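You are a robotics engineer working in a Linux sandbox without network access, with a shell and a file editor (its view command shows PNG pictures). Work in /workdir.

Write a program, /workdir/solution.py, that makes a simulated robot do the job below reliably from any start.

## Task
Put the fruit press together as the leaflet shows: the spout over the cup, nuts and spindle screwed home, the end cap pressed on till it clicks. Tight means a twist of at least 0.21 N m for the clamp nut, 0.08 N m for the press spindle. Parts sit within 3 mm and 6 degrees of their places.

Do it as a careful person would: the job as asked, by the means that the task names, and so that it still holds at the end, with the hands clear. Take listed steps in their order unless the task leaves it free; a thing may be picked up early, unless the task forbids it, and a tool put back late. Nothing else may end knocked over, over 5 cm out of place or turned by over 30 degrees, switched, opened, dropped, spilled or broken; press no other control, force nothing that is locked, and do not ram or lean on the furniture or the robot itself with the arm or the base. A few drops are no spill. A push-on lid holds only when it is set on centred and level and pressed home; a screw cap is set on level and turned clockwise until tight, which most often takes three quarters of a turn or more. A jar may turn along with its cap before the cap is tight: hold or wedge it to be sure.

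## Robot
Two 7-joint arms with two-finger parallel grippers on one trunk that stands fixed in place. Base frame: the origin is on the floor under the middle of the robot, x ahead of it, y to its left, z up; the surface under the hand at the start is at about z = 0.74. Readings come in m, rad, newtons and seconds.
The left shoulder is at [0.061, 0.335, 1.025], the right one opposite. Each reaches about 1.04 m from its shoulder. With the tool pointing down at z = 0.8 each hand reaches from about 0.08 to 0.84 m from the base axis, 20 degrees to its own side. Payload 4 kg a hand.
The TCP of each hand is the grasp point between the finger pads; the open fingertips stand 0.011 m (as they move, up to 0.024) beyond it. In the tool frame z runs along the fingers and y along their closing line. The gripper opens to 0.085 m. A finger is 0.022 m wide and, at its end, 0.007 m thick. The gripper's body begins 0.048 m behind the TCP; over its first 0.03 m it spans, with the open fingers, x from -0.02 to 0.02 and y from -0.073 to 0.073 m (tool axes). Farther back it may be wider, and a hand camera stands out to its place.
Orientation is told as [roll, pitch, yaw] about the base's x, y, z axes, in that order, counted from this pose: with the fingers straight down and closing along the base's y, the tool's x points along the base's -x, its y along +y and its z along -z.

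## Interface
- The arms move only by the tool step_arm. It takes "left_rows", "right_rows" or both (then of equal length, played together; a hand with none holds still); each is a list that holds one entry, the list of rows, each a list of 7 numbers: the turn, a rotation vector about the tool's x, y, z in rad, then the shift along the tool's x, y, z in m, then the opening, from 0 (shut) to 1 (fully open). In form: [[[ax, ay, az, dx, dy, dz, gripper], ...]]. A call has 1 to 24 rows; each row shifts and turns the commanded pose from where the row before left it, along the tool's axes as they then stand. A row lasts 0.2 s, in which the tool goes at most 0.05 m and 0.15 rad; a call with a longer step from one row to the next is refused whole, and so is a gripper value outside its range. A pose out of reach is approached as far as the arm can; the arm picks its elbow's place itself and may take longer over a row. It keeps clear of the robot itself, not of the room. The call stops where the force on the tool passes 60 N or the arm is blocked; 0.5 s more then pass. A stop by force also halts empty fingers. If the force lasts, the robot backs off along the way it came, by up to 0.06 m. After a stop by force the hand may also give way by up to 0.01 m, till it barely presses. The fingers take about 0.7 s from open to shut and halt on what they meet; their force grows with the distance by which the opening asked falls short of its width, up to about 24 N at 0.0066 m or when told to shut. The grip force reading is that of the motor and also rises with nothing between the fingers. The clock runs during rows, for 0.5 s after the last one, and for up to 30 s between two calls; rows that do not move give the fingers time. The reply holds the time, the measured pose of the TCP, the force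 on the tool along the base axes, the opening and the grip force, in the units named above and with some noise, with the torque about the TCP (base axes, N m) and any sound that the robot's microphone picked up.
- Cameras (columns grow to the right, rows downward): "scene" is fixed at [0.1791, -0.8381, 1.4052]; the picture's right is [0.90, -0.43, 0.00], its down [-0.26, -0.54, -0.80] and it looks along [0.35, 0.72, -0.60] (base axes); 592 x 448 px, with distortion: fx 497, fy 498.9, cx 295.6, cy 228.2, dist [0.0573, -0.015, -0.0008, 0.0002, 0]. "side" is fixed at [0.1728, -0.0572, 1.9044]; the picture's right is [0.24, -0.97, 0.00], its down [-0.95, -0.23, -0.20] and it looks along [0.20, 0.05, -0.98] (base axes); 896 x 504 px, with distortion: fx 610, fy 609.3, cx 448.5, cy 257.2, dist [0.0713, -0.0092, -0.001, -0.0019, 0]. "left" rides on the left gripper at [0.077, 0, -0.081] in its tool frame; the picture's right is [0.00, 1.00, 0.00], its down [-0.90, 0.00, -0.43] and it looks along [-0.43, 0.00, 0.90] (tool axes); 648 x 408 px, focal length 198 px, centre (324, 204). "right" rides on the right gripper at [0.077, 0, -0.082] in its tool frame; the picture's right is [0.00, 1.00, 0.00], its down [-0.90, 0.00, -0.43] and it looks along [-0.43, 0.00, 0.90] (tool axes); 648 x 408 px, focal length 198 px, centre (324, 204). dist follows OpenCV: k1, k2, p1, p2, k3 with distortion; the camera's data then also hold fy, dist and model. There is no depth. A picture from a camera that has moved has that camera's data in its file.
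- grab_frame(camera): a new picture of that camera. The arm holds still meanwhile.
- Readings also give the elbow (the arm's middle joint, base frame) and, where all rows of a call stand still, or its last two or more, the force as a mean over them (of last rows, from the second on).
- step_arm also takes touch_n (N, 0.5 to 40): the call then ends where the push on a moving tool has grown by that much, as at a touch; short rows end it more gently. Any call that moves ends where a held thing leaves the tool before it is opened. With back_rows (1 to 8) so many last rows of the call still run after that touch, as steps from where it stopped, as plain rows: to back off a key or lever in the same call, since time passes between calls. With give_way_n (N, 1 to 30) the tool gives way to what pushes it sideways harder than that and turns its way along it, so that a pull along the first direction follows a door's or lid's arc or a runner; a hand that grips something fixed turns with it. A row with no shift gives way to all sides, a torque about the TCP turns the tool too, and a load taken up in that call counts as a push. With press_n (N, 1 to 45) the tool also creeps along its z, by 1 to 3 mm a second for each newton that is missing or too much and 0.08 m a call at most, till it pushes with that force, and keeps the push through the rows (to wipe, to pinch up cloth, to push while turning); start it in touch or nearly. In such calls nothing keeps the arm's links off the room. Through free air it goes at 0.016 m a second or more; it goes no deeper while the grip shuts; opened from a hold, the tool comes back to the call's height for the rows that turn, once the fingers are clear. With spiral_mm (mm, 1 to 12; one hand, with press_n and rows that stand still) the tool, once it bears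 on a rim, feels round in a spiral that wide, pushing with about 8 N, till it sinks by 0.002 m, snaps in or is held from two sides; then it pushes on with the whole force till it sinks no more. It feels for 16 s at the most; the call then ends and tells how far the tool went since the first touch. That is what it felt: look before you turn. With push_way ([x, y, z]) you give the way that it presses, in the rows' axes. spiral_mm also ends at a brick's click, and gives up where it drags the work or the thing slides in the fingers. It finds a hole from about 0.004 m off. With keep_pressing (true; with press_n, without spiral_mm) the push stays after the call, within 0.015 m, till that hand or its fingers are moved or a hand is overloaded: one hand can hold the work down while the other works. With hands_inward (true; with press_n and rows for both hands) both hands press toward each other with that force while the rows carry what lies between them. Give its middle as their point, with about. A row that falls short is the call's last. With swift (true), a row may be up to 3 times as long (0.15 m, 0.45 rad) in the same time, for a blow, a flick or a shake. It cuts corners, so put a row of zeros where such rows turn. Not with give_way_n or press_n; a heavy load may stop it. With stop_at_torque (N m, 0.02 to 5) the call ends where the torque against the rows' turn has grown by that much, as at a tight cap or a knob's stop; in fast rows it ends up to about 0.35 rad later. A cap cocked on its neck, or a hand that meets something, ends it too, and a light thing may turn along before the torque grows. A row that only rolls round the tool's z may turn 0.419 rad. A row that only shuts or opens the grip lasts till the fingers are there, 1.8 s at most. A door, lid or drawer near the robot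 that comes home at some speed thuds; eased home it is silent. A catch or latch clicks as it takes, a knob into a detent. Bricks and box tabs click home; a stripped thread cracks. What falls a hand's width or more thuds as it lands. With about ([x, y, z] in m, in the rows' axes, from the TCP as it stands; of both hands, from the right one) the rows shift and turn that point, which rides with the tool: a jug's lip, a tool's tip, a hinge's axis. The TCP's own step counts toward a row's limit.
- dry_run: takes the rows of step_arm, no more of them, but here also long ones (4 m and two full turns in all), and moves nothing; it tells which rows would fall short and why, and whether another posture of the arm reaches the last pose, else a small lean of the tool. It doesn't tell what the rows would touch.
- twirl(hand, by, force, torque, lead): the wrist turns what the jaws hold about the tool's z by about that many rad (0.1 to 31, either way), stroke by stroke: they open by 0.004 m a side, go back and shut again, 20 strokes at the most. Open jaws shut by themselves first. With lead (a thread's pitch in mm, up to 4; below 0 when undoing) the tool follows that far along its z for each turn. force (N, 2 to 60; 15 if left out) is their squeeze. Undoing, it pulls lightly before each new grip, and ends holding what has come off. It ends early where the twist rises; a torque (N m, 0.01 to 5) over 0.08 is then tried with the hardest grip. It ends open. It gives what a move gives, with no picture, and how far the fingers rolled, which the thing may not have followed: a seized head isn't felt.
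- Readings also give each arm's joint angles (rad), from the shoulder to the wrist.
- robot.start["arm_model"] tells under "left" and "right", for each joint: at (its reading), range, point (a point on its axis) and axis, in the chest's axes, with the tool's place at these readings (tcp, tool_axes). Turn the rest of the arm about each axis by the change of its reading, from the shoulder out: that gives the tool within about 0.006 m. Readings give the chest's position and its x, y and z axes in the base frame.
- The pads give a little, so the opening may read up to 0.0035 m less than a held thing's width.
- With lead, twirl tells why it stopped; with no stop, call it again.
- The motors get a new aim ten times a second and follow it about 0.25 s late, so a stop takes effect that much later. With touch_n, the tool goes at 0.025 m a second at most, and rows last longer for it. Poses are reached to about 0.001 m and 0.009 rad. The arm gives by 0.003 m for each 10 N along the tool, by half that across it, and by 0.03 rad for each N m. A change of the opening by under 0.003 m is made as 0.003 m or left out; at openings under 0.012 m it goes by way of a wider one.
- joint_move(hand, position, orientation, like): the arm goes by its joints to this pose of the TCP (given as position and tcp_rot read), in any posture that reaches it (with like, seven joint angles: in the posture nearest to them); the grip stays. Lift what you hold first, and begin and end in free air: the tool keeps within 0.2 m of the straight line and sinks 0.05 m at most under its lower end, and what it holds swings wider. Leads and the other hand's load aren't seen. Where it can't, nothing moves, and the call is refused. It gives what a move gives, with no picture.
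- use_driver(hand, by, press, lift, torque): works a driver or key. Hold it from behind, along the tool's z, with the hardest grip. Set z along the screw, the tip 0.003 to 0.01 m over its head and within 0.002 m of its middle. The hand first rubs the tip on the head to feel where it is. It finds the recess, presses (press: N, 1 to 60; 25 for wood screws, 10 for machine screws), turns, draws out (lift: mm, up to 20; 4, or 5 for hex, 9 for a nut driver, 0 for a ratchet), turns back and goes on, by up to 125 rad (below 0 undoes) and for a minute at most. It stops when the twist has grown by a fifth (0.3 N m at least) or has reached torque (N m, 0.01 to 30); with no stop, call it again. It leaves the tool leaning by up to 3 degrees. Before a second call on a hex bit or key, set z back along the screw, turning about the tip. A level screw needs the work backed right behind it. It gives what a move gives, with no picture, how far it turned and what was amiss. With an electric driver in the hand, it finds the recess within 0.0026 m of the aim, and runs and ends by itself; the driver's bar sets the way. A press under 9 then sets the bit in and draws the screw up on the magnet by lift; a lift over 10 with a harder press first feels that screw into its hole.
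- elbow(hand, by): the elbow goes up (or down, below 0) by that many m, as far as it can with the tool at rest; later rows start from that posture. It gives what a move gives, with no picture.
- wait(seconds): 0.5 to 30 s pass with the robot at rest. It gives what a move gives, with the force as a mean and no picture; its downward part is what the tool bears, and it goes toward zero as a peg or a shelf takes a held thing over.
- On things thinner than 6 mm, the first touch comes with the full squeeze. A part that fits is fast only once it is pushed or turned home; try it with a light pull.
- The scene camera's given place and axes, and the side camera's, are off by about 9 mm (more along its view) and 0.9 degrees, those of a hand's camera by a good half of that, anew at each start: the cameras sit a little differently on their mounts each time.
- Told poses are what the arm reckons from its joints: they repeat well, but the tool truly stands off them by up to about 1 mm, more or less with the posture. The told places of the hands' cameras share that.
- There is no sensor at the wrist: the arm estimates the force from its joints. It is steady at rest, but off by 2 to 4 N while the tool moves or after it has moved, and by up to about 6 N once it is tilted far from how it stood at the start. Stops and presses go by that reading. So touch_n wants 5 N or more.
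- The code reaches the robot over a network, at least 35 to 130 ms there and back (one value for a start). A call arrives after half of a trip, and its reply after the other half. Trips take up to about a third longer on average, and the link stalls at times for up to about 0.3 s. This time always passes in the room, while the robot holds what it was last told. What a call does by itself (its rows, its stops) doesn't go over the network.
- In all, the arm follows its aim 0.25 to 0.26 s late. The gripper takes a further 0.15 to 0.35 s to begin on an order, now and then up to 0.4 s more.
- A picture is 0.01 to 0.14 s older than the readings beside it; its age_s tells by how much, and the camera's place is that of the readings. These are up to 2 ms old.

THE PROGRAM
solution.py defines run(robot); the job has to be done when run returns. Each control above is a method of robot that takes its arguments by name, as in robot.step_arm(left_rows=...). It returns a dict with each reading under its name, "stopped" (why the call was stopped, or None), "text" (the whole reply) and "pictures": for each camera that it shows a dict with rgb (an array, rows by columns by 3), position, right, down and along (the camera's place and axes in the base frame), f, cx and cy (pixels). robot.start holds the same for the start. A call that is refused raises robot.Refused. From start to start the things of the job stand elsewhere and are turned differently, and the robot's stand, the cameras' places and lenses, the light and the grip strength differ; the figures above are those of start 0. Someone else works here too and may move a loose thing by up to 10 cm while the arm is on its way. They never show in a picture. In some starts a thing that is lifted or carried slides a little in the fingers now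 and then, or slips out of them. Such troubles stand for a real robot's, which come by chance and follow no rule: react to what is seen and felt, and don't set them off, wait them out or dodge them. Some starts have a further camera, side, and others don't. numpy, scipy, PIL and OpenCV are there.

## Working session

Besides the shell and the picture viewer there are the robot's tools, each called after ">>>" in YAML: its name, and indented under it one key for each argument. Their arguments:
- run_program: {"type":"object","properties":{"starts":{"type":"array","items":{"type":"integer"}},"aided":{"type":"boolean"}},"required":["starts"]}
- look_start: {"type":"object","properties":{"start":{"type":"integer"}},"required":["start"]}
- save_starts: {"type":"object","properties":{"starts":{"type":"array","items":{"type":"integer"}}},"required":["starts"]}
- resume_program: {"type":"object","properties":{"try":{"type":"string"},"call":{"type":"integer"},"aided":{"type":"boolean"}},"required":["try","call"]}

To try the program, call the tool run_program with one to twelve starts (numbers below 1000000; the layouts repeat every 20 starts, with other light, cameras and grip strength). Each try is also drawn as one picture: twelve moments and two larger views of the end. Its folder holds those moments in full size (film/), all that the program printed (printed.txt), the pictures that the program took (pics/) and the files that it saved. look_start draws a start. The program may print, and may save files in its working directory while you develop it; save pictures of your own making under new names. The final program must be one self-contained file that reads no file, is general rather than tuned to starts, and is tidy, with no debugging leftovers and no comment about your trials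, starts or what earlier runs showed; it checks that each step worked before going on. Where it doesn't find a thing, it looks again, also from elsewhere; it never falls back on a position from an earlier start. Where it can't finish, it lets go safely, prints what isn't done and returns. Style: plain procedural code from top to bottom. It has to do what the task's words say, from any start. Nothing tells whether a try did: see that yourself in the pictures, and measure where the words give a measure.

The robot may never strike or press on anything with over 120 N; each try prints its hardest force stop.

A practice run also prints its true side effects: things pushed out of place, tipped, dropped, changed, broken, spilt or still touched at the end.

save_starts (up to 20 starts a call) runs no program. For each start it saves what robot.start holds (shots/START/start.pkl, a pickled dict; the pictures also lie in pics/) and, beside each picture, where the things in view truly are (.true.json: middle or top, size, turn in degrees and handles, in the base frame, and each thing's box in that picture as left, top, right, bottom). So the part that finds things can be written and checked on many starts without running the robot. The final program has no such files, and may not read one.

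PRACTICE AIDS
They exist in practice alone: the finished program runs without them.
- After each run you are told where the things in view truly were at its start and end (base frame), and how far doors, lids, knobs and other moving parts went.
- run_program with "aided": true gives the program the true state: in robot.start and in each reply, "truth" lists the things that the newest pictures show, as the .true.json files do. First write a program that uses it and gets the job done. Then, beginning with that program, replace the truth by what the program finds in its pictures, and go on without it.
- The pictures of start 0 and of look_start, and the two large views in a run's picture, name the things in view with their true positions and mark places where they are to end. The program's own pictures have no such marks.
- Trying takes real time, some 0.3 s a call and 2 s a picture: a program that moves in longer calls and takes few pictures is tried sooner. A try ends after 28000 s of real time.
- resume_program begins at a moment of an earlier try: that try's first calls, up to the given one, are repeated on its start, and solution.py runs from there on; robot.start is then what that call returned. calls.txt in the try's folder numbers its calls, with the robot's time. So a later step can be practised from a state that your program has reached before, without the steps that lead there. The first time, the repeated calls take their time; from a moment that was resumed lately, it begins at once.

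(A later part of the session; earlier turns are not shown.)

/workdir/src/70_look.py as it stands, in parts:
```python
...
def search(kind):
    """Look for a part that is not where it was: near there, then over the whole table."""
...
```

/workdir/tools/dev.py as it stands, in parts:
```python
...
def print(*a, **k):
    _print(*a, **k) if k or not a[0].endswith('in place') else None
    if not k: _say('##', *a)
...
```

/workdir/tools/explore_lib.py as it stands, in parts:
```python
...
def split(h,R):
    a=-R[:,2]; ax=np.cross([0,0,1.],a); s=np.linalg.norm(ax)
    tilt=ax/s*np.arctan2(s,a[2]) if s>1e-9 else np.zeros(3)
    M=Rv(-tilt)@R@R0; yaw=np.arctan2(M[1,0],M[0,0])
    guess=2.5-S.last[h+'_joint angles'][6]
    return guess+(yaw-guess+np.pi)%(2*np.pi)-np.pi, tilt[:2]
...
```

>>> run_program:
  starts: [3,5,0,6]
  aided: true

```text
start 3: the program ran to its end; ended at 1124 s after 670 calls; force stops 0; side effects: none; picture: runs/019_start3/film.png
truly, at the start (base frame, m): press base middle [0.545, 0.045, 0.837], turned -96.0 degrees; juice cup middle [0.539, -0.336, 0.768], turned 90.0 degrees; juice tray middle [0.647, 0.427, 0.762], turned 172.0 degrees; press basket middle [0.6, 0.275, 0.777], turned 102.0 degrees; strainer disc middle [0.423, 0.302, 0.76], turned 69.0 degrees; plunger middle [0.408, 0.45, 0.785], turned 49.0 degrees; yoke bar middle [0.607, -0.273, 0.758], turned 97.0 degrees; hand wheel middle [0.357, -0.341, 0.756], turned -93.0 degrees; spacer sleeve middle [0.408, -0.094, 0.78], turned 51.0 degrees; thick washer middle [0.335, -0.237, 0.744], turned 5.0 degrees; spacer sleeve middle [0.539, -0.189, 0.78], turned 90.0 degrees; thick washer middle [0.471, -0.189, 0.754], turned 90.0 degrees; press spindle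 middle [0.512, -0.229, 0.764], turned -121.0 degrees; end cap middle [0.459, -0.256, 0.759], turned 90.0 degrees; clamp nut middle [0.411, -0.422, 0.749], turned -62.0 degrees; clamp nut middle [0.394, 0.062, 0.749], turned 173.0 degrees
truly, at the end (base frame, m): press base middle [0.545, 0.045, 0.837], turned -96.0 degrees; juice cup middle [0.483, 0.052, 0.773], turned 159.0 degrees; juice tray middle [0.561, 0.043, 0.802], turned -96.0 degrees; press basket middle [0.574, 0.042, 0.827], turned 80.0 degrees; strainer disc middle [0.574, 0.041, 0.81], turned 33.0 degrees; plunger middle [0.573, 0.042, 0.839], turned -2.0 degrees; yoke bar middle [0.574, 0.042, 0.903], turned 84.0 degrees; hand wheel middle [0.574, 0.043, 0.933], turned -140.0 degrees; spacer sleeve middle [0.583, 0.124, 0.865], turned 80.0 degrees; thick washer middle [0.566, -0.039, 0.915], turned -31.0 degrees; spacer sleeve middle [0.566, -0.04, 0.865], turned 97.0 degrees; thick washer middle [0.583, 0.124, 0.915], turned 113.0 degrees; press spindle middle [0.574, 0.042, 0.912], turned -83.0 degrees; end cap middle [0.574, 0.042, 0.949], turned 114.0 degrees; clamp nut middle [0.566, -0.04, 0.936], turned -38.0 degrees; clamp nut middle [0.583, 0.124, 0.936], turned -161.0 degrees

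start 5: the program ran to its end; ended at 1354 s after 829 calls; force stops 0; side effects: none; picture: runs/019_start5/film.png
truly, at the start (base frame, m): press base middle [0.569, 0.102, 0.837], turned -89.0 degrees; juice cup middle [0.588, -0.292, 0.768], turned 90.0 degrees; juice tray middle [0.699, 0.491, 0.76], turned 65.0 degrees; press basket middle [0.656, 0.289, 0.777], turned -54.0 degrees; strainer disc middle [0.434, 0.29, 0.76], turned 24.0 degrees; plunger middle [0.447, 0.438, 0.785], turned -93.0 degrees; yoke bar middle [0.66, -0.19, 0.758], turned -90.0 degrees; hand wheel middle [0.468, -0.336, 0.754], turned 73.0 degrees; spacer sleeve middle [0.435, -0.011, 0.77], turned -99.0 degrees; thick washer middle [0.404, -0.293, 0.751], turned 152.0 degrees; spacer sleeve middle [0.584, -0.131, 0.78], turned 126.0 degrees; thick washer middle [0.489, -0.157, 0.754], turned 153.0 degrees; press spindle middle [0.525, -0.248, 0.764], turned -4.0 degrees; end cap middle [0.508, -0.212, 0.759], turned 90.0 degrees; clamp nut middle [0.389, 0.137, 0.749], turned -82.0 degrees; clamp nut middle [0.387, -0.142, 0.749], turned -40.0 degrees
truly, at the end (base frame, m): press base middle [0.569, 0.102, 0.837], turned -89.0 degrees; juice cup middle [0.506, 0.1, 0.773], turned 91.0 degrees; juice tray middle [0.584, 0.103, 0.802], turned -91.0 degrees; press basket middle [0.597, 0.102, 0.827], turned -83.0 degrees; strainer disc middle [0.598, 0.102, 0.81], turned -5.0 degrees; plunger middle [0.597, 0.103, 0.839], turned -136.0 degrees; yoke bar middle [0.599, 0.102, 0.903], turned -89.0 degrees; hand wheel middle [0.599, 0.102, 0.933], turned -143.0 degrees; spacer sleeve middle [0.598, 0.185, 0.865], turned -69.0 degrees; thick washer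 middle [0.597, 0.184, 0.915], turned 126.0 degrees; spacer sleeve middle [0.601, 0.02, 0.865], turned 138.0 degrees; thick washer middle [0.6, 0.02, 0.915], turned -175.0 degrees; press spindle middle [0.599, 0.102, 0.912], turned -150.0 degrees; end cap middle [0.599, 0.102, 0.949], turned 106.0 degrees; clamp nut middle [0.597, 0.184, 0.936], turned -95.0 degrees; clamp nut middle [0.601, 0.02, 0.936], turned -69.0 degrees
tray: the left hand has met something (stopped in row 5 (left hand): the held thing left the tool; the commanded pose is now the measured one)
tray: the tray has slipped out of the fingers
washer: the left hand has met something (stopped in row 7 (left hand): the held thing left the tool; the commanded pose is now the measured one)
washer: the washer has slipped out of the fingers
washer: the washer is not where it was

start 0: the program ran to its end; ended at 1577 s after 1029 calls; force stops 0; side effects: none; picture: runs/019_start0/film.png
truly, at the start (base frame, m): press base middle [0.494, 0.021, 0.837], turned 0.0 degrees; juice cup middle [0.533, -0.388, 0.768], turned 88.0 degrees; juice tray middle [0.572, 0.449, 0.763], turned -4.0 degrees; press basket middle [0.435, 0.264, 0.777], turned -97.0 degrees; strainer disc middle [0.407, 0.467, 0.756], turned 173.0 degrees; plunger middle [0.44, 0.373, 0.785], turned 90.0 degrees; yoke bar middle [0.609, -0.288, 0.758], turned -92.0 degrees; hand wheel middle [0.37, -0.301, 0.756], turned -23.0 degrees; spacer sleeve middle [0.583, -0.476, 0.77], turned 154.0 degrees; thick washer middle [0.355, -0.221, 0.752], turned 8.0 degrees; spacer sleeve middle [0.538, -0.241, 0.78], turned 88.0 degrees; thick washer middle [0.47, -0.239, 0.754], turned 88.0 degrees; press spindle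 middle [0.536, -0.311, 0.787], turned 88.0 degrees; end cap middle [0.442, -0.285, 0.759], turned 163.0 degrees; clamp nut middle [0.386, -0.441, 0.749], turned -122.0 degrees; clamp nut middle [0.586, -0.136, 0.751], turned -130.0 degrees
truly, at the end (base frame, m): press base middle [0.494, 0.021, 0.837], turned 0.0 degrees; juice cup middle [0.494, -0.042, 0.773], turned -168.0 degrees; juice tray middle [0.494, 0.037, 0.802], turned -1.0 degrees; press basket middle [0.494, 0.052, 0.827], turned -128.0 degrees; strainer disc middle [0.495, 0.051, 0.81], turned 84.0 degrees; plunger middle [0.494, 0.052, 0.839], turned 61.0 degrees; yoke bar middle [0.495, 0.051, 0.903], turned -180.0 degrees; hand wheel middle [0.495, 0.051, 0.933], turned 15.0 degrees; spacer sleeve middle [0.577, 0.051, 0.865], turned -128.0 degrees; thick washer middle [0.576, 0.051, 0.915], turned -19.0 degrees; spacer sleeve middle [0.413, 0.051, 0.865], turned 112.0 degrees; thick washer middle [0.413, 0.051, 0.915], turned 111.0 degrees; press spindle middle [0.495, 0.051, 0.912], turned 135.0 degrees; end cap middle [0.495, 0.051, 0.95], turned -41.0 degrees; clamp nut middle [0.412, 0.051, 0.936], turned 14.0 degrees; clamp nut middle [0.576, 0.051, 0.936], turned -178.0 degrees
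cap: the right hand has met something (stopped in row 3 (right hand): the held thing left the tool; the commanded pose is now the measured one)
cap: the left hand has met something (stopped in row 3 (left hand): the held thing left the tool; the commanded pose is now the measured one)
cap: the right hand has met something (stopped in row 2 (right hand): the held thing left the tool; the commanded pose is now the measured one)
cap: the left hand has met something (stopped in row 3 (left hand): the held thing left the tool; the commanded pose is now the measured one)
cap: the right hand has met something (stopped in row 3 (right hand): the held thing left the tool; the commanded pose is now the measured one)
cap: the left hand has met something (stopped in row 2 (left hand): the held thing left the tool; the commanded pose is now the measured one)
cap: the right hand has met something (stopped in row 3 (right hand): the held thing left the tool; the commanded pose is now the measured one)
cap: the left hand has met something (stopped in row 3 (left hand): the held thing left the tool; the commanded pose is now the measured one)
cap: the right hand has met something (stopped in row 3 (right hand): the held thing left the tool; the commanded pose is now the measured one)
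cap: the left hand has met something (stopped in row 3 (left hand): the held thing left the tool; the commanded pose is now the measured one)
cap: the left hand has met something (stopped in row 3 (left hand): the held thing left the tool; the commanded pose is now the measured one)
cap: the right hand has met something (stopped in row 3 (right hand): the held thing left the tool; the commanded pose is now the measured one)
Not done: cap

start 6: the program ran to its end; ended at 1530 s after 818 calls; force stops 0; side effects: none; picture: runs/019_start6/film.png
truly, at the start (base frame, m): press base middle [0.49, 0.098, 0.837], turned -88.0 degrees; juice cup middle [0.468, -0.284, 0.768], turned -130.0 degrees; juice tray middle [0.339, 0.521, 0.762], turned 95.0 degrees; press basket middle [0.537, 0.299, 0.777], turned 46.0 degrees; strainer disc middle [0.321, 0.096, 0.75], turned 111.0 degrees; plunger middle [0.365, 0.403, 0.785], turned -173.0 degrees; yoke bar middle [0.56, -0.19, 0.758], turned -90.0 degrees; hand wheel middle [0.474, -0.418, 0.746], turned 137.0 degrees; spacer sleeve middle [0.583, -0.065, 0.78], turned 56.0 degrees; thick washer middle [0.532, -0.045, 0.751], turned -119.0 degrees; spacer sleeve middle [0.436, -0.13, 0.78], turned 153.0 degrees; thick washer middle [0.393, -0.135, 0.754], turned 100.0 degrees; press spindle middle [0.438, -0.172, 0.764], turned 11.0 degrees; end cap middle [0.484, -0.184, 0.759], turned -93.0 degrees; clamp nut middle [0.338, -0.139, 0.759], turned -87.0 degrees; clamp nut middle [0.298, -0.2, 0.753], turned -55.0 degrees
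truly, at the end (base frame, m): press base middle [0.49, 0.098, 0.837], turned -88.0 degrees; juice cup middle [0.427, 0.095, 0.773], turned -113.0 degrees; juice tray middle [0.506, 0.098, 0.802], turned -88.0 degrees; press basket middle [0.519, 0.099, 0.827], turned 19.0 degrees; strainer disc middle [0.519, 0.1, 0.81], turned 98.0 degrees; plunger middle [0.518, 0.099, 0.839], turned 144.0 degrees; yoke bar middle [0.52, 0.099, 0.903], turned -88.0 degrees; hand wheel middle [0.52, 0.099, 0.933], turned -156.0 degrees; spacer sleeve middle [0.518, 0.181, 0.865], turned 88.0 degrees; thick washer middle [0.523, 0.017, 0.915], turned -80.0 degrees; spacer sleeve middle [0.523, 0.017, 0.865], turned 145.0 degrees; thick washer middle [0.517, 0.181, 0.915], turned 115.0 degrees; press spindle middle [0.52, 0.099, 0.912], turned -156.0 degrees; end cap middle [0.52, 0.099, 0.948], turned -138.0 degrees; clamp nut middle [0.517, 0.181, 0.936], turned -39.0 degrees; clamp nut middle [0.523, 0.017, 0.936], turned 107.0 degrees
spindle: the left hand has met something (stopped in row 12 (left hand): the held thing left the tool; the commanded pose is now the measured one)
spindle: the spindle has slipped out of the fingers
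spindle: the left hand has met something (stopped in row 9 (left hand): the held thing left the tool; the commanded pose is now the measured one)
spindle: the spindle has slipped out of the fingers
spindle: something is in the way of the fingers beside the spindle
cap: the cap is not where it was
```

```bash
cd /workdir; grep -A32 "attempt cap" runs/019_start0/log.txt | cut -c1-260 | head -44; echo; grep -A75 "attempt spindle" runs/019_start6/log.txt | cut -c1-230 | head -120
```

```text
[901|141] == attempt cap t=901.10 real 1281
[901|141] plan cap@[ 439.9 -285.1  750. ] tilt 0 s0.54 err[-1.1 -0.1  0. ] T0 right seat c0.0 lean0/0 yaw-180/-135 st0,0,0,0 o21
[909|143]   track cap@[ 441.4 -284.2  750. ] tilt 0 s0.54 err[0.4 0.8 0. ] T0 last 0.56
[909|143] plan cap@[ 441.4 -284.2  750. ] tilt 0 s0.54 err[0.4 0.8 0. ] T0 right seat c0.0 lean0/0 yaw-180/-135 st0,0,0,0 o21
[912|144]   track cap@[ 441.3 -284.2  750. ] tilt 0 s0.54 err[0.3 0.8 0. ] T0 last 0.41
[915|144]   feel left -0.6 xy [-0.5 -0.3] F [1.0, 0.2, 0.7] 
[916|145]   track cap@[ 441. -284.  750.] tilt 0 s0.54 err[0. 1. 0.] T0 last 0.35
[917|146]   held cap@[ 441.  -284.1  749.5] tilt 0 s0.00 err[ 0.   0.9 -0.5] T0 off [ 0.4 -0.5 -0.5] w17.5
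[924|147]   SLID
[924|147]   held cap@[493.2  50.3 963.8] tilt 1 s0.00 err[-0.9  0.2 -0.2] T0 off [ 0.5 -0.5 -0.8] w17.5
[924|147]   press base@[493.   50.5 740. ] tilt 0 s0.57 err[-1.  -0.5  0.5] T0 dyaw0.1
[932|147]   feel left 5.5 xy [-0.3  0.2] F [1.3, 1.2, 1.2] stop
[933|147]    step_arm {'press_n': 30} [493.6  51.2 963.1] F [-1.7, -0.6, 23.0] Tz -0.02 w 0.0175 []
[934|147]    step_arm {'press_n': 38} [493.6  51.4 963.1] F [-5.1, -3.3, 37.3] Tz -0.01 w 0.0175 []
[936|147]    step_arm {'press_n': 45} [493.7  51.7 963. ] F [-6.6, -4.6, 44.3] Tz 0.0 w 0.0175 []
[941|147]    step_arm {} [492.2  50.3 972.7] F [0.7, 0.7, 0.4] Tz -0.33 w 0.025 ['stopped in row 3 (right hand): the held thing left the tool; the commanded pose is now the measured one']
[941|147] ## cap: the right hand has met something (stopped in row 3 (right hand): the held thing left the tool; the commanded pose is now the measured one)
[943|147] == attempt cap t=942.80 real 1374
[943|147] plan cap@[493.9  52.5 935.3] tilt 1 s0.00 err[ -0.3   2.3 -28.7] T0 right seat c0.5 lean1/0 yaw-106/-165 st0,0,0,0 o21
[950|149]   track cap@[493.2  52.2 942.3] tilt 0 s0.00 err[-0.8  1.2  1.3] T0 last 0.54
[963|149] plan cap@[493.2  52.2 942.3] tilt 0 s0.00 err[-0.8  1.2  1.3] T0 left seat c0.5 lean0/0 yaw120/150 st0,0,0,0 o21
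[972|150]   track cap@[493.8  51.9 939.2] tilt 0 s0.00 err[-0.2  0.9 -1.8] T0 last 0.58
[975|150]   feel left -0.3 xy [-0.6  0.6] F [0.7, 0.9, 2.0] 
[976|151]   track cap@[493.9  52.  939.8] tilt 0 s0.00 err[-0.1  1.  -1.2] T0 last 0.63
[978|152]   held cap@[493.6  52.2 939.6] tilt 0 s0.00 err[-0.4  1.2 -1.4] T0 off [ 0.4 -0.2 -0.2] w17.9
[980|152]   feel left 4.8 xy [-0.4  0.2] F [0.6, 1.3, 2.0] stop
[981|152]    step_arm {'press_n': 30} [493.8  50.8 962.6] F [-2.7, 3.2, 23.1] Tz 0.06 w 0.0175 []
[982|152]    step_arm {'press_n': 38} [493.8  50.6 962.5] F [-5.8, 5.3, 37.6] Tz 0.06 w 0.0175 []
[984|152]    step_arm {'press_n': 45} [493.8  50.7 962.5] F [-7.6, 7.0, 45.9] Tz 0.04 w 0.0175 []
[989|152]    step_arm {} [493.7  52.9 974.5] F [-0.2, 1.6, -1.1] Tz 0.04 w 0.032 ['stopped in row 3 (left hand): the held thing left the tool; the commanded pose is now the measured one']
[989|152] ## cap: the left hand has met something (stopped in row 3 (left hand): the held thing left the tool; the commanded pose is now the measured one)
[991|152] == attempt cap t=991.00 real 1470
[1004|152] plan cap@[494.4  50.2 934.2] tilt 1 s0.00 err[ 0.4 -0.7 -6.8] T0 right seat c2.5 lean1/0 yaw-166/-165 st0,0,2,0 o21
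[1016|154]   track cap@[494.8  50.8 941.9] tilt 0 s0.00 err[0.8 0.8 0.9] T0 last 0.55
[1016|154] plan cap@[494.8  50.8 941.9] tilt 0 s0.00 err[0.8 0.8 0.9] T0 right seat c0.5 lean0/0 yaw-165/-165 st0,0,0,0 o21
[1021|155]   track cap@[494.7  50.8 941.8] tilt 0 s0.00 err[0.7 0.8 0.8] T0 last 0.52
[1024|155]   feel left -0.6 xy [0.  0.6] F [2.3, 0.5, 1.3] 
[1025|156]   track cap@[493.1  50.5 939.3] tilt 0 s0.00 err[-0.9  0.5 -1.7] T0 last 0.33
[1026|157]   held cap@[493.6  51.1 940.6] tilt 0 s0.00 err[-0.4  0.1 -0.4] T1 off [-1.3  0.1  1.3] w17.5
[1028|157]   feel left 4.4 xy [0.3 0.9] F [2.9, 0.1, 1.4] stop
[1029|157]    step_arm {'press_n': 30} [495.7  51.2 963.1] F [0.3, -2.1, 19.7] Tz -0.24 w 0.0175 []
[1031|157]    step_arm {'press_n': 38} [495.6  51.3 963. ] F [-3.2, -5.4, 38.0] Tz -0.22 w 0.0175 []
[1032|157]    step_arm {'press_n': 45} [495.7  51.3 963. ] F [-4.6, -6.7, 44.9] Tz -0.26 w 0.0175 []
[1037|157]    step_arm {} [494.1  51.4 969.1] F [1.0, 2.6, -0.3] Tz -0.24 w 0.0293 ['stopped in row 2 (right hand): the held thing left the tool; the commanded pose is now the measured one']

[791|125] == attempt spindle t=790.90 real 927
[791|125] plan spindle@[ 474.9 -170.4  763.9] tilt 90 s0.21 err[ 0.5 -3.2 -0.1] T90 left seat c10.3 lean45/45 yaw4/92 st0,45,0,0 o21
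[825|129]   track spindle@[ 473.6 -167.2  763.9] tilt 90 s0.21 err[-0.8  0.5 -0.1] T90 last 0.33
[825|129] plan spindle@[ 473.6 -167.2  763.9] tilt 90 s0.21 err[-0.8  0.5 -0.1] T90 left seat c10.3 lean45/45 yaw4/92 st0,45,0,0 o21
[853|130]   track spindle@[ 473.7 -167.   763.9] tilt 90 s0.21 err[-0.7  0.5 -0.1] T90 last 0.37
[857|130]   feel left -0.2 xy [0.3 0.9] F [2.9, 1.0, 0.4] 
[858|131]   track spindle@[ 474.6 -166.8  763.9] tilt 90 s0.21 err[ 0.2  0.5 -0.1] T90 last 0.21
[860|132]   held spindle@[ 473.1 -166.3  762.7] tilt 90 s0.00 err[-1.3  0.2 -1.3] T90 off [ 1.1 -0.   0.1] w27.6
[866|132]    step_arm {} [466.7 -36.4 918.4] F [-0.2, 0.2, -0.7] Tz -0.17 w 0.0 ['stopped in row 12 (left hand): the held thing left the tool; the commanded pose is now the measured one']
[866|132] ## spindle: the left hand has met something (stopped in row 12 (left hand): the held thing left the tool; the commanded pose is now the measured one)
[868|132] ## spindle: the spindle has slipped out of the fingers
[870|132] == attempt spindle t=870.00 real 1027
[900|137]   find spindle ['spindle@[453.2 -75.8 764. ] tilt 90 s0.30 err[-0.1 -0.7 -0. ] T90']
[937|137] plan spindle@[453.2 -75.8 764. ] tilt 90 s0.30 err[-0.1 -0.7 -0. ] T90 left seat c10.4 lean45/45 yaw208/272 st0,-45,0,0 o21
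[953|141]   track spindle@[453.3 -74.7 764. ] tilt 90 s0.30 err[ 0.   0.3 -0. ] T90 last 0.33
[953|141] plan spindle@[453.3 -74.7 764. ] tilt 90 s0.30 err[ 0.   0.3 -0. ] T90 left seat c10.4 lean45/45 yaw208/272 st0,-45,0,0 o21
[982|142]   track spindle@[453.3 -74.8 764. ] tilt 90 s0.30 err[-0.   0.2 -0. ] T90 last 0.28
[986|142]   feel left -1.0 xy [-0.  -0.1] F [1.6, -0.3, 0.7] 
[987|143]   track spindle@[453.3 -75.  764. ] tilt 90 s0.30 err[-0.1  0.2 -0. ] T90 last 0.28
[989|144]   held spindle@[453.2 -74.7 763.8] tilt 90 s0.00 err[-0.1  0.2 -0.3] T90 off [ 0.4 -0.1 -0.3] w27.6
[994|144]    step_arm {} [441.4 -31.  948.3] F [2.2, 0.1, 0.3] Tz 0.01 w 0.0 ['stopped in row 9 (left hand): the held thing left the tool; the commanded pose is now the measured one']
[994|144] ## spindle: the left hand has met something (stopped in row 9 (left hand): the held thing left the tool; the commanded pose is now the measured one)
[996|144] ## spindle: the spindle has slipped out of the fingers
[998|144] == attempt spindle t=998.30 real 1203
[1027|149]   find spindle ['spindle@[ 457.4 -101.4  764. ] tilt 90 s0.29 err[ 0.2  0.1 -0. ] T90']
[1027|149] plan spindle@[ 457.4 -101.4  764. ] tilt 90 s0.29 err[ 0.2  0.1 -0. ] T90 right seat c10.2 lean30/60 yaw-270/-163 st0,60,0,4 o21
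[1066|153]   track spindle@[ 458.2 -101.1  764. ] tilt 90 s0.29 err[ 0.6  0.4 -0. ] T90 last 0.23
[1066|153] plan spindle@[ 458.2 -101.1  764. ] tilt 90 s0.29 err[ 0.6  0.4 -0. ] T90 right seat c10.2 lean30/60 yaw-271/-163 st0,60,0,4 o21
[1093|154]   track spindle@[ 458.2 -101.1  764. ] tilt 90 s0.29 err[ 0.5  0.4 -0. ] T90 last 0.26
[1097|154]   feel left 4.3 xy [ 0.4 -2.3] F [-1.2, -3.4, 0.1] stop
[1099|155]   track spindle@[457.9 -99.1 764. ] tilt 90 s0.29 err[ 0.3  2.4 -0. ] T90 last 0.28
[1099|155] ## spindle: something is in the way of the fingers beside the spindle
[1101|155] == attempt spindle t=1101.20 real 1340
[1101|155] plan spindle@[457.9 -99.1 764. ] tilt 90 s0.29 err[ 0.3  2.4 -0. ] T90 right seat c18.0 lean30/60 yaw-91/2 st0,-60,4,-4 o11
[1133|159]   track spindle@[ 457.8 -101.8  764. ] tilt 90 s0.29 err[ 0.1 -0.2 -0. ] T90 last 0.29
[1133|159] plan spindle@[ 457.8 -101.8  764. ] tilt 90 s0.29 err[ 0.1 -0.2 -0. ] T90 right seat c17.8 lean45/45 yaw-271/-103 st0,45,4,0 o11
[1159|160]   track spindle@[ 457.7 -101.7  764. ] tilt 90 s0.29 err[ 0.3 -0.2 -0. ] T90 last 0.28
[1162|160]   feel left -0.7 xy [-0.1 -0.4] F [0.6, -2.5, 0.0] 
[1164|161]   track spindle@[457.8 -98.2 764. ] tilt 90 s0.29 err[ 0.5  3.3 -0. ] T90 last 0.26
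[1165|162]   held spindle@[ 457.3 -100.2  763.6] tilt 90 s0.00 err[ 0.1  0.3 -0.4] T90 off [-1.4 -0.2  1.2] w27.6
[1175|163]   held spindle@[520.9  98.3 925.2] tilt 0 s0.00 err[ 0.1  0.4 -0.3] T2 off [-1.4 -0.2  1.2] w27.6
[1175|163]   press base@[520.3  98.2 740. ] tilt 0 s0.62 err[ 0.3 -0.9  0.5] T0 dyaw0.0
[1184|163]   feel left 19.5 xy [-0.4 -0.3] F [0.1, -1.9, -0.4] stop
[1193|165]   press base@[520.2  98.6 740. ] tilt 0 s0.56 err[ 0.3 -0.5  0.5] T0 dyaw0.0
[1193|165]   seat False spindle@[519.7  98.3 892.2] tilt 0 s0.00 err[-0.1  0.2  0.7] T0 miss [-0.5 -0.3 16.2]
[1193|165] == attempt spindle t=1192.60 real 1477
[1204|165] plan spindle@[519.7  98.3 892.2] tilt 0 s0.00 err[-0.1  0.2  0.7] T0 left seat c0.0 lean0/0 yaw149/152 st0,0,0,0 o21
[1214|167]   track spindle@[520.1  98.5 890.9] tilt 0 s0.00 err[ 0.1  0.5 -0.6] T0 last 0.37
[1214|167] plan spindle@[520.1  98.5 890.9] tilt 0 s0.00 err[ 0.1  0.5 -0.6] T0 left seat c0.0 lean0/0 yaw152/152 st0,0,0,0 o21
[1217|168]   track spindle@[520.1  98.6 890.7] tilt 0 s0.00 err[ 0.1  0.6 -0.8] T0 last 0.38
[1221|168]   feel left 0.0 xy [-0.3  0.3] F [0.3, -0.2, 1.4] 
[1222|169]   track spindle@[520.   98.5 891. ] tilt 0 s0.00 err[-0.   0.5 -0.5] T0 last 0.42
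[1224|170]   held spindle@[520.2  98.8 891.1] tilt 0 s0.00 err[ 0.2 -0.3 -0.4] T0 off [ 0.4 -0.2  0.1] w27.6
[1228|170]   feel left 19.5 xy [-0.4  0.1] F [-0.1, -0.3, 1.5] stop
[1291|170]    twirl {'by': 16} [519.4  99.  942.4] F [1.3, 0.2, 0.3] Tz 0.12 w 0.042 ['fingers rolled: 16.005', 'strokes: 6']
[1346|170]    twirl {'by': 16} [520.1  99.6 937.2] F [2.1, 0.9, 0.4] Tz 0.23 w 0.042 ['fingers rolled: 8.762', 'strokes: 5', 'stopped: the twist at the wrist rose to the torque asked for']
[1354|172]   press base@[519.6  98.8 740. ] tilt 0 s0.61 err[-0.4 -0.2  0.5] T0 dyaw0.2
[1354|172]   seat True spindle@[519.9  98.7 875.9] tilt 1 s0.00 err[-1.  -0.2  0.3] T0 miss [ 0.3 -0.1 -0.1]
[1354|172] ## spindle: in place
[1354|172] == attempt wheel t=1353.90 real 1829
[1365|172] plan wheel@[ 474.5 -418.7  740. ] tilt 0 s0.68 err[ 0.5 -0.7  0. ] T0 right seat c0.4 lean0/0 yaw-195/-133 st0,0,0,0 o21
[1372|174]   track wheel@[ 474.1 -418.1  740. ] tilt 0 s0.68 err[ 0.1 -0.1  0. ] T0 last 0.59
[1372|174] plan wheel@[ 474.1 -418.1  740. ] tilt 0 s0.68 err[ 0.1 -0.1  0. ] T0 right seat c0.4 lean0/0 yaw-195/-133 st0,0,0,0 o21
[1376|175]   track wheel@[ 474.2 -418.1  740. ] tilt 0 s0.68 err[ 0.2 -0.1  0. ] T0 last 0.57
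[1379|175]   feel left 0.8 xy [-0.4  0.6] F [1.2, -2.4, 0.5] 
[1380|176]   track wheel@[ 474.5 -418.2  740. ] tilt 0 s0.68 err[ 0.5 -0.2  0. ] T0 last 0.46
[1382|177]   held wheel@[ 475.6 -417.5  740.6] tilt 0 s0.00 err[0.6 0.5 0.6] T0 off [ 1.4 -0.4  0.5] w56.7
[1392|178]   held wheel@[519.5  98.8 964.2] tilt 0 s0.00 err[0.5 0.8 1.2] T0 off [ 1.4 -0.4  0.5] w56.4
[1392|178]   press base@[519.5  98.5 740. ] tilt 0 s0.54 err[-0.5 -0.6  0.5] T0 dyaw0.2
[1400|178]   feel left 5.0 xy [0.1 0.3] F [3.1, -3.0, 0.7] stop
[1404|178]   feel left 5.0 xy [0. 0.] F [2.6, -2.7, 1.1] stop
[1412|180]   press base@[519.8  98.9 740. ] tilt 0 s0.58 err[-0.2 -0.2  0.5] T0 dyaw0.0
[1412|180]   seat True wheel@[519.   97.3 926.7] tilt 1 s0.00 err[-0.9 -0.7 -0.3] T0 miss [-0.7 -1.5 -0.3]
[1412|180] ## wheel: in place
[1412|180] == attempt cap t=1411.90 real 1911
[1425|180] plan cap@[ 484.5 -184.3  750. ] tilt 0 s0.49 err[ 0.5 -0.3  0. ] T0 left seat c1.9 lean0/0 yaw90/152 st0,0,0,0 o21
[1437|182]   track cap@[ 483.9 -184.4  750. ] tilt 0 s0.49 err[-0.1 -0.4  0. ] T0 last 0.32
[1437|182] plan cap@[ 483.9 -184.4  750. ] tilt 0 s0.49 err[-0.1 -0.4  0. ] T0 left seat c1.8 lean0/0 yaw90/152 st0,0,0,0 o21
[1440|183]   track cap@[ 483.9 -184.3  750. ] tilt 0 s0.49 err[-0.1 -0.3  0. ] T0 last 0.27
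[1444|183]   feel left 0.2 xy [-0.2 -0.1] F [0.8, 0.7, 0.4] 
[1445|184] ## cap: the cap is not where it was
[1448|184] == attempt cap t=1447.50 real 1938
[1475|189]   find cap ['cap@[ 484.1 -184.4  750. ] tilt 0 s0.58 err[ 0.1 -0.4  0. ] T0']
[1475|189] plan cap@[ 484.1 -184.4  750. ] tilt 0 s0.58 err[ 0.1 -0.4  0. ] T0 right seat c2.2 lean0/0 yaw-90/-133 st0,0,0,0 o21
[1482|191]   track cap@[ 484.  -184.6  750. ] tilt 0 s0.58 err[-0.  -0.6  0. ] T0 last 0.50
[1482|191] plan cap@[ 484.  -184.6  750. ] tilt 0 s0.58 err[-0.  -0.6  0. ] T0 right seat c2.2 lean0/0 yaw-90/-133 st0,0,0,0 o21
[1485|192]   track cap@[ 483.9 -184.5  750. ] tilt 0 s0.58 err[-0.1 -0.5  0. ] T0 last 0.48
[1489|192]   feel left 0.5 xy [-0.6  0. ] F [1.0, -3.7, 1.1] 
[1490|193]   track cap@[ 483.8 -184.6  750. ] tilt 0 s0.58 err[-0.2 -0.6  0. ] T0 last 0.43
[1492|194]   held cap@[ 483.1 -184.2  750.5] tilt 0 s0.00 err[ 0.1 -0.3  0.5] T0 off [ 0.1 -0.3  0.3] w18.0
[1500|195]   held cap@[519.7  99.1 963.8] tilt 0 s0.00 err[-0.4  0.1  0.8] T0 off [ 0.1 -0.3  0.3] w18.0
[1500|195]   press base@[519.5  98.2 740. ] tilt 0 s0.56 err[-0.5 -0.8  0.5] T0 dyaw0.0
[1506|195]   feel left 6.4 xy [0.3 0.3] F [1.3, -3.5, -0.5] stop
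[1508|195]    step_arm {'press_n': 30} [520.6  98.5 966.7] F [-1.3, -6.0, 21.6] Tz 0.09 w 0.018 ['heard: snap']
[1517|197]   press base@[519.9  98.6 740. ] tilt 0 s0.57 err[-0.1 -0.4  0.5] T0 dyaw0.1
[1517|197]   seat True cap@[519.7  98.6 940.6] tilt 0 s0.00 err[-0.4 -0.4  1.6] T0 miss [-0.2 -0.   1.6]
[1517|197] ## cap: in place
[1530|197] end
```

```bash
cd /workdir && cat > tools/brief.py <<'E'
import sys,re
# only the unusual lines of a log
for name in sys.argv[1:]:
    print('-----',name); last=None
    for l in open(f'/workdir/runs/{name}/log.txt'):
        l=l.rstrip(); show=False
        if '== attempt' in l: last=l.split()[3]
        m=re.search(r'err\[([^\]]*)\] T(\d+)',l); e=[float(x) for x in m.group(1).split()] if m else None
        tilt=re.search(r'tilt (\d+)',l)
        if '##' in l and 'in place' not in l or 'SLID' in l or 'Error' in l or 'seat False' in l or 'spiral' in l or 'end' in l.split()[-1:] : show=True
        if 'RELAY' in l and 'track' in prev: show=True
        if e and (' held ' in l or ' track ' in l or ' press ' in l or ' seat ' in l) and (max(map(abs,e))>2.5 or abs(int(tilt.group(1))-int(m.group(2)))>4): show=True
        m=re.search(r'last ([\d.]+)',l)
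        if m and float(m.group(1))<0.2: show=True
        if 'twirl' in l and 'stopped' in l and 'torque asked' not in l: show=True
        if 'press_n' in l and last=='cap' and 'snap' not in l: show=True
        if ' find ' in l and '[]' in l: show=True
        if show: print(re.sub(r' +',' ',l).replace('; the commanded pose is now the measured one','')[:190])
        prev=l
E
python tools/brief.py 019_start3 019_start5; python tools/brief.py 019_start0 019_start6 | grep -v -E "^\[(9[3-9].|1[0-9]{3})\|" 
```

```text
----- 019_start3
[178|33] plan tray@[642.8 412.6 748.6] tilt 12 s0.49 err[ 0.6 -0.6 0.3] T12 dyaw-0.6 left RELAY [525. 444. 789.1] c10.8 lean12/0 yaw231/180 st0,0,0,0 o21
[204|37] plan tray@[525.2 389.5 750. ] tilt 0 s0.00 err[ 0.4 -1.7 -20. ] T1 dyaw1.4 left seat c0.5 lean0/0 yaw120/264 st0,0,0,0 o21
[713|125] plan spindle@[ 476.8 -234.5 763.9] tilt 90 s0.22 err[ 0.2 -0.5 -0.1] T90 right RELAY [ 430.4 -196.9 782.6] c25.4 lean0/0 yaw-175/-105 st1,90,0,0 o21
[737|129] plan spindle@[ 425.3 -214.6 763.9] tilt 90 s0.00 err[ 0.3 -0.5 -20.1] T89 right seat c10.1 lean45/45 yaw-106/-96 st0,45,0,0 o21
[840|139] seat False spindle@[574.3 41.4 890.3] tilt 1 s0.00 err[ 0.6 -0.3 -1.2] T0 miss [-0. -0.7 14.3]
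[1003|146] seat True spindle@[573.1 41.5 875.5] tilt 1 s0.00 err[-2.7 -0.3 0. ] T0 miss [ 0.5 -0. -0.5]
[1124|164] end
----- 019_start5
[160|29] plan tray@[683. 496.6 749. ] tilt 10 s0.46 err[-1. 0.7 2.8] T10 dyaw0.0 left seat c0.6 lean10/0 yaw245/91 st0,0,0,0 o21
[177|34] track tray@[683.7 497.4 748.8] tilt 10 s0.46 err[-0.4 1.4 2.6] T10 dyaw-1.5 last 0.48
[183|36] held tray@[683.7 499.4 748.7] tilt 10 s0.00 err[-0.3 2.6 2.5] T10 dyaw-2.4 off [ 0.6 -0.5 0.3] w2.7
[187|36] ## tray: the left hand has met something (stopped in row 5 (left hand): the held thing left the tool)
[189|36] ## tray: the tray has slipped out of the fingers
[556|104] ## washer: the left hand has met something (stopped in row 7 (left hand): the held thing left the tool)
[558|104] ## washer: the washer has slipped out of the fingers
[573|108] ## washer: the washer is not where it was
[629|117] plan washer@[ 407.8 -292.5 747.9] tilt 50 s0.51 err[ 0.7 0.5 -0.6] T49 left RELAY [ 463. -165. 783.] c13.0 lean20/0 yaw180/180 st0,-30,2,0 o21
[652|121] plan washer@[ 463.8 -165.8 750. ] tilt 0 s0.00 err[ 0.8 0.2 -27. ] T28 left seat c0.1 lean0/0 yaw165/136 st0,0,0,0 o21
[1010|181] seat False spindle@[599.3 103.1 891.5] tilt 1 s0.00 err[ 0.5 -0.3 -0. ] T0 miss [-0. 1.2 15.5]
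[1209|192] plan wheel@[ 468.1 -334.2 748.8] tilt 20 s0.72 err[-0.1 -0.3 0.5] T18 right RELAY [ 481.3 -134.2 779.1] c9.1 lean5/0 yaw-275/-150 st0,15,0,0 o21
[1248|196] plan wheel@[ 481.5 -134.1 750. ] tilt 0 s0.00 err[ 0.5 0.9 -27. ] T13 left seat c0.0 lean0/0 yaw96/151 st0,0,0,0 o21
[1354|212] end
----- 019_start0
[121|25] track cup@[ 534.2 -388.4 752.7] tilt 1 s0.53 err[ 1.4 -0.4 2.7] T0 last 0.52
[533|101] plan washer@[ 358.6 -219.7 748.3] tilt 53 s0.47 err[ 0.4 1.3 -1.3] T51 left RELAY [ 418.6 -222.6 784.8] c12.4 lean8/0 yaw179/120 st0,-45,2,0 o21
[542|103] track washer@[ 357.1 -220. 746. ] tilt 51 s0.47 err[-1. 1.1 -3.5] T51 last 0.49
[544|104] held washer@[ 357.8 -220.5 746.8] tilt 53 s0.00 err[-0.3 0.6 -2.8] T51 off [-1.2 -0. 0.8] w24.2
[556|105] plan washer@[ 418.5 -223.7 750. ] tilt 0 s0.00 err[ -0.5 0.3 -29. ] T43 left seat c0.0 lean0/0 yaw118/150 st0,0,0,0 o21
[638|119] plan nut@[ 585.2 -135.8 740. ] tilt 0 s0.52 err[-0.8 0.2 -1.5] T12 right seat c4.0 lean0/0 yaw-166/-150 st0,0,6,0 o21
[924|147] SLID
----- 019_start6
[596|99] plan washer@[532.4 -47.7 747.1] tilt 47 s0.51 err[ 0.5 0.2 -1.1] T44 left RELAY [ 462.2 -100.1 784.1] c13.6 lean13/11 yaw89/120 st0,-60,0,-7 o11
[636|103] plan washer@[ 464. -102.5 750. ] tilt 0 s0.00 err[ 1. -0.5 -30. ] T46 right seat c0.0 lean0/0 yaw-148/-148 st0,0,0,0 o21
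[791|125] plan spindle@[ 474.9 -170.4 763.9] tilt 90 s0.21 err[ 0.5 -3.2 -0.1] T90 left seat c10.3 lean45/45 yaw4/92 st0,45,0,0 o21
[866|132] ## spindle: the left hand has met something (stopped in row 12 (left hand): the held thing left the tool)
[868|132] ## spindle: the spindle has slipped out of the fingers
```

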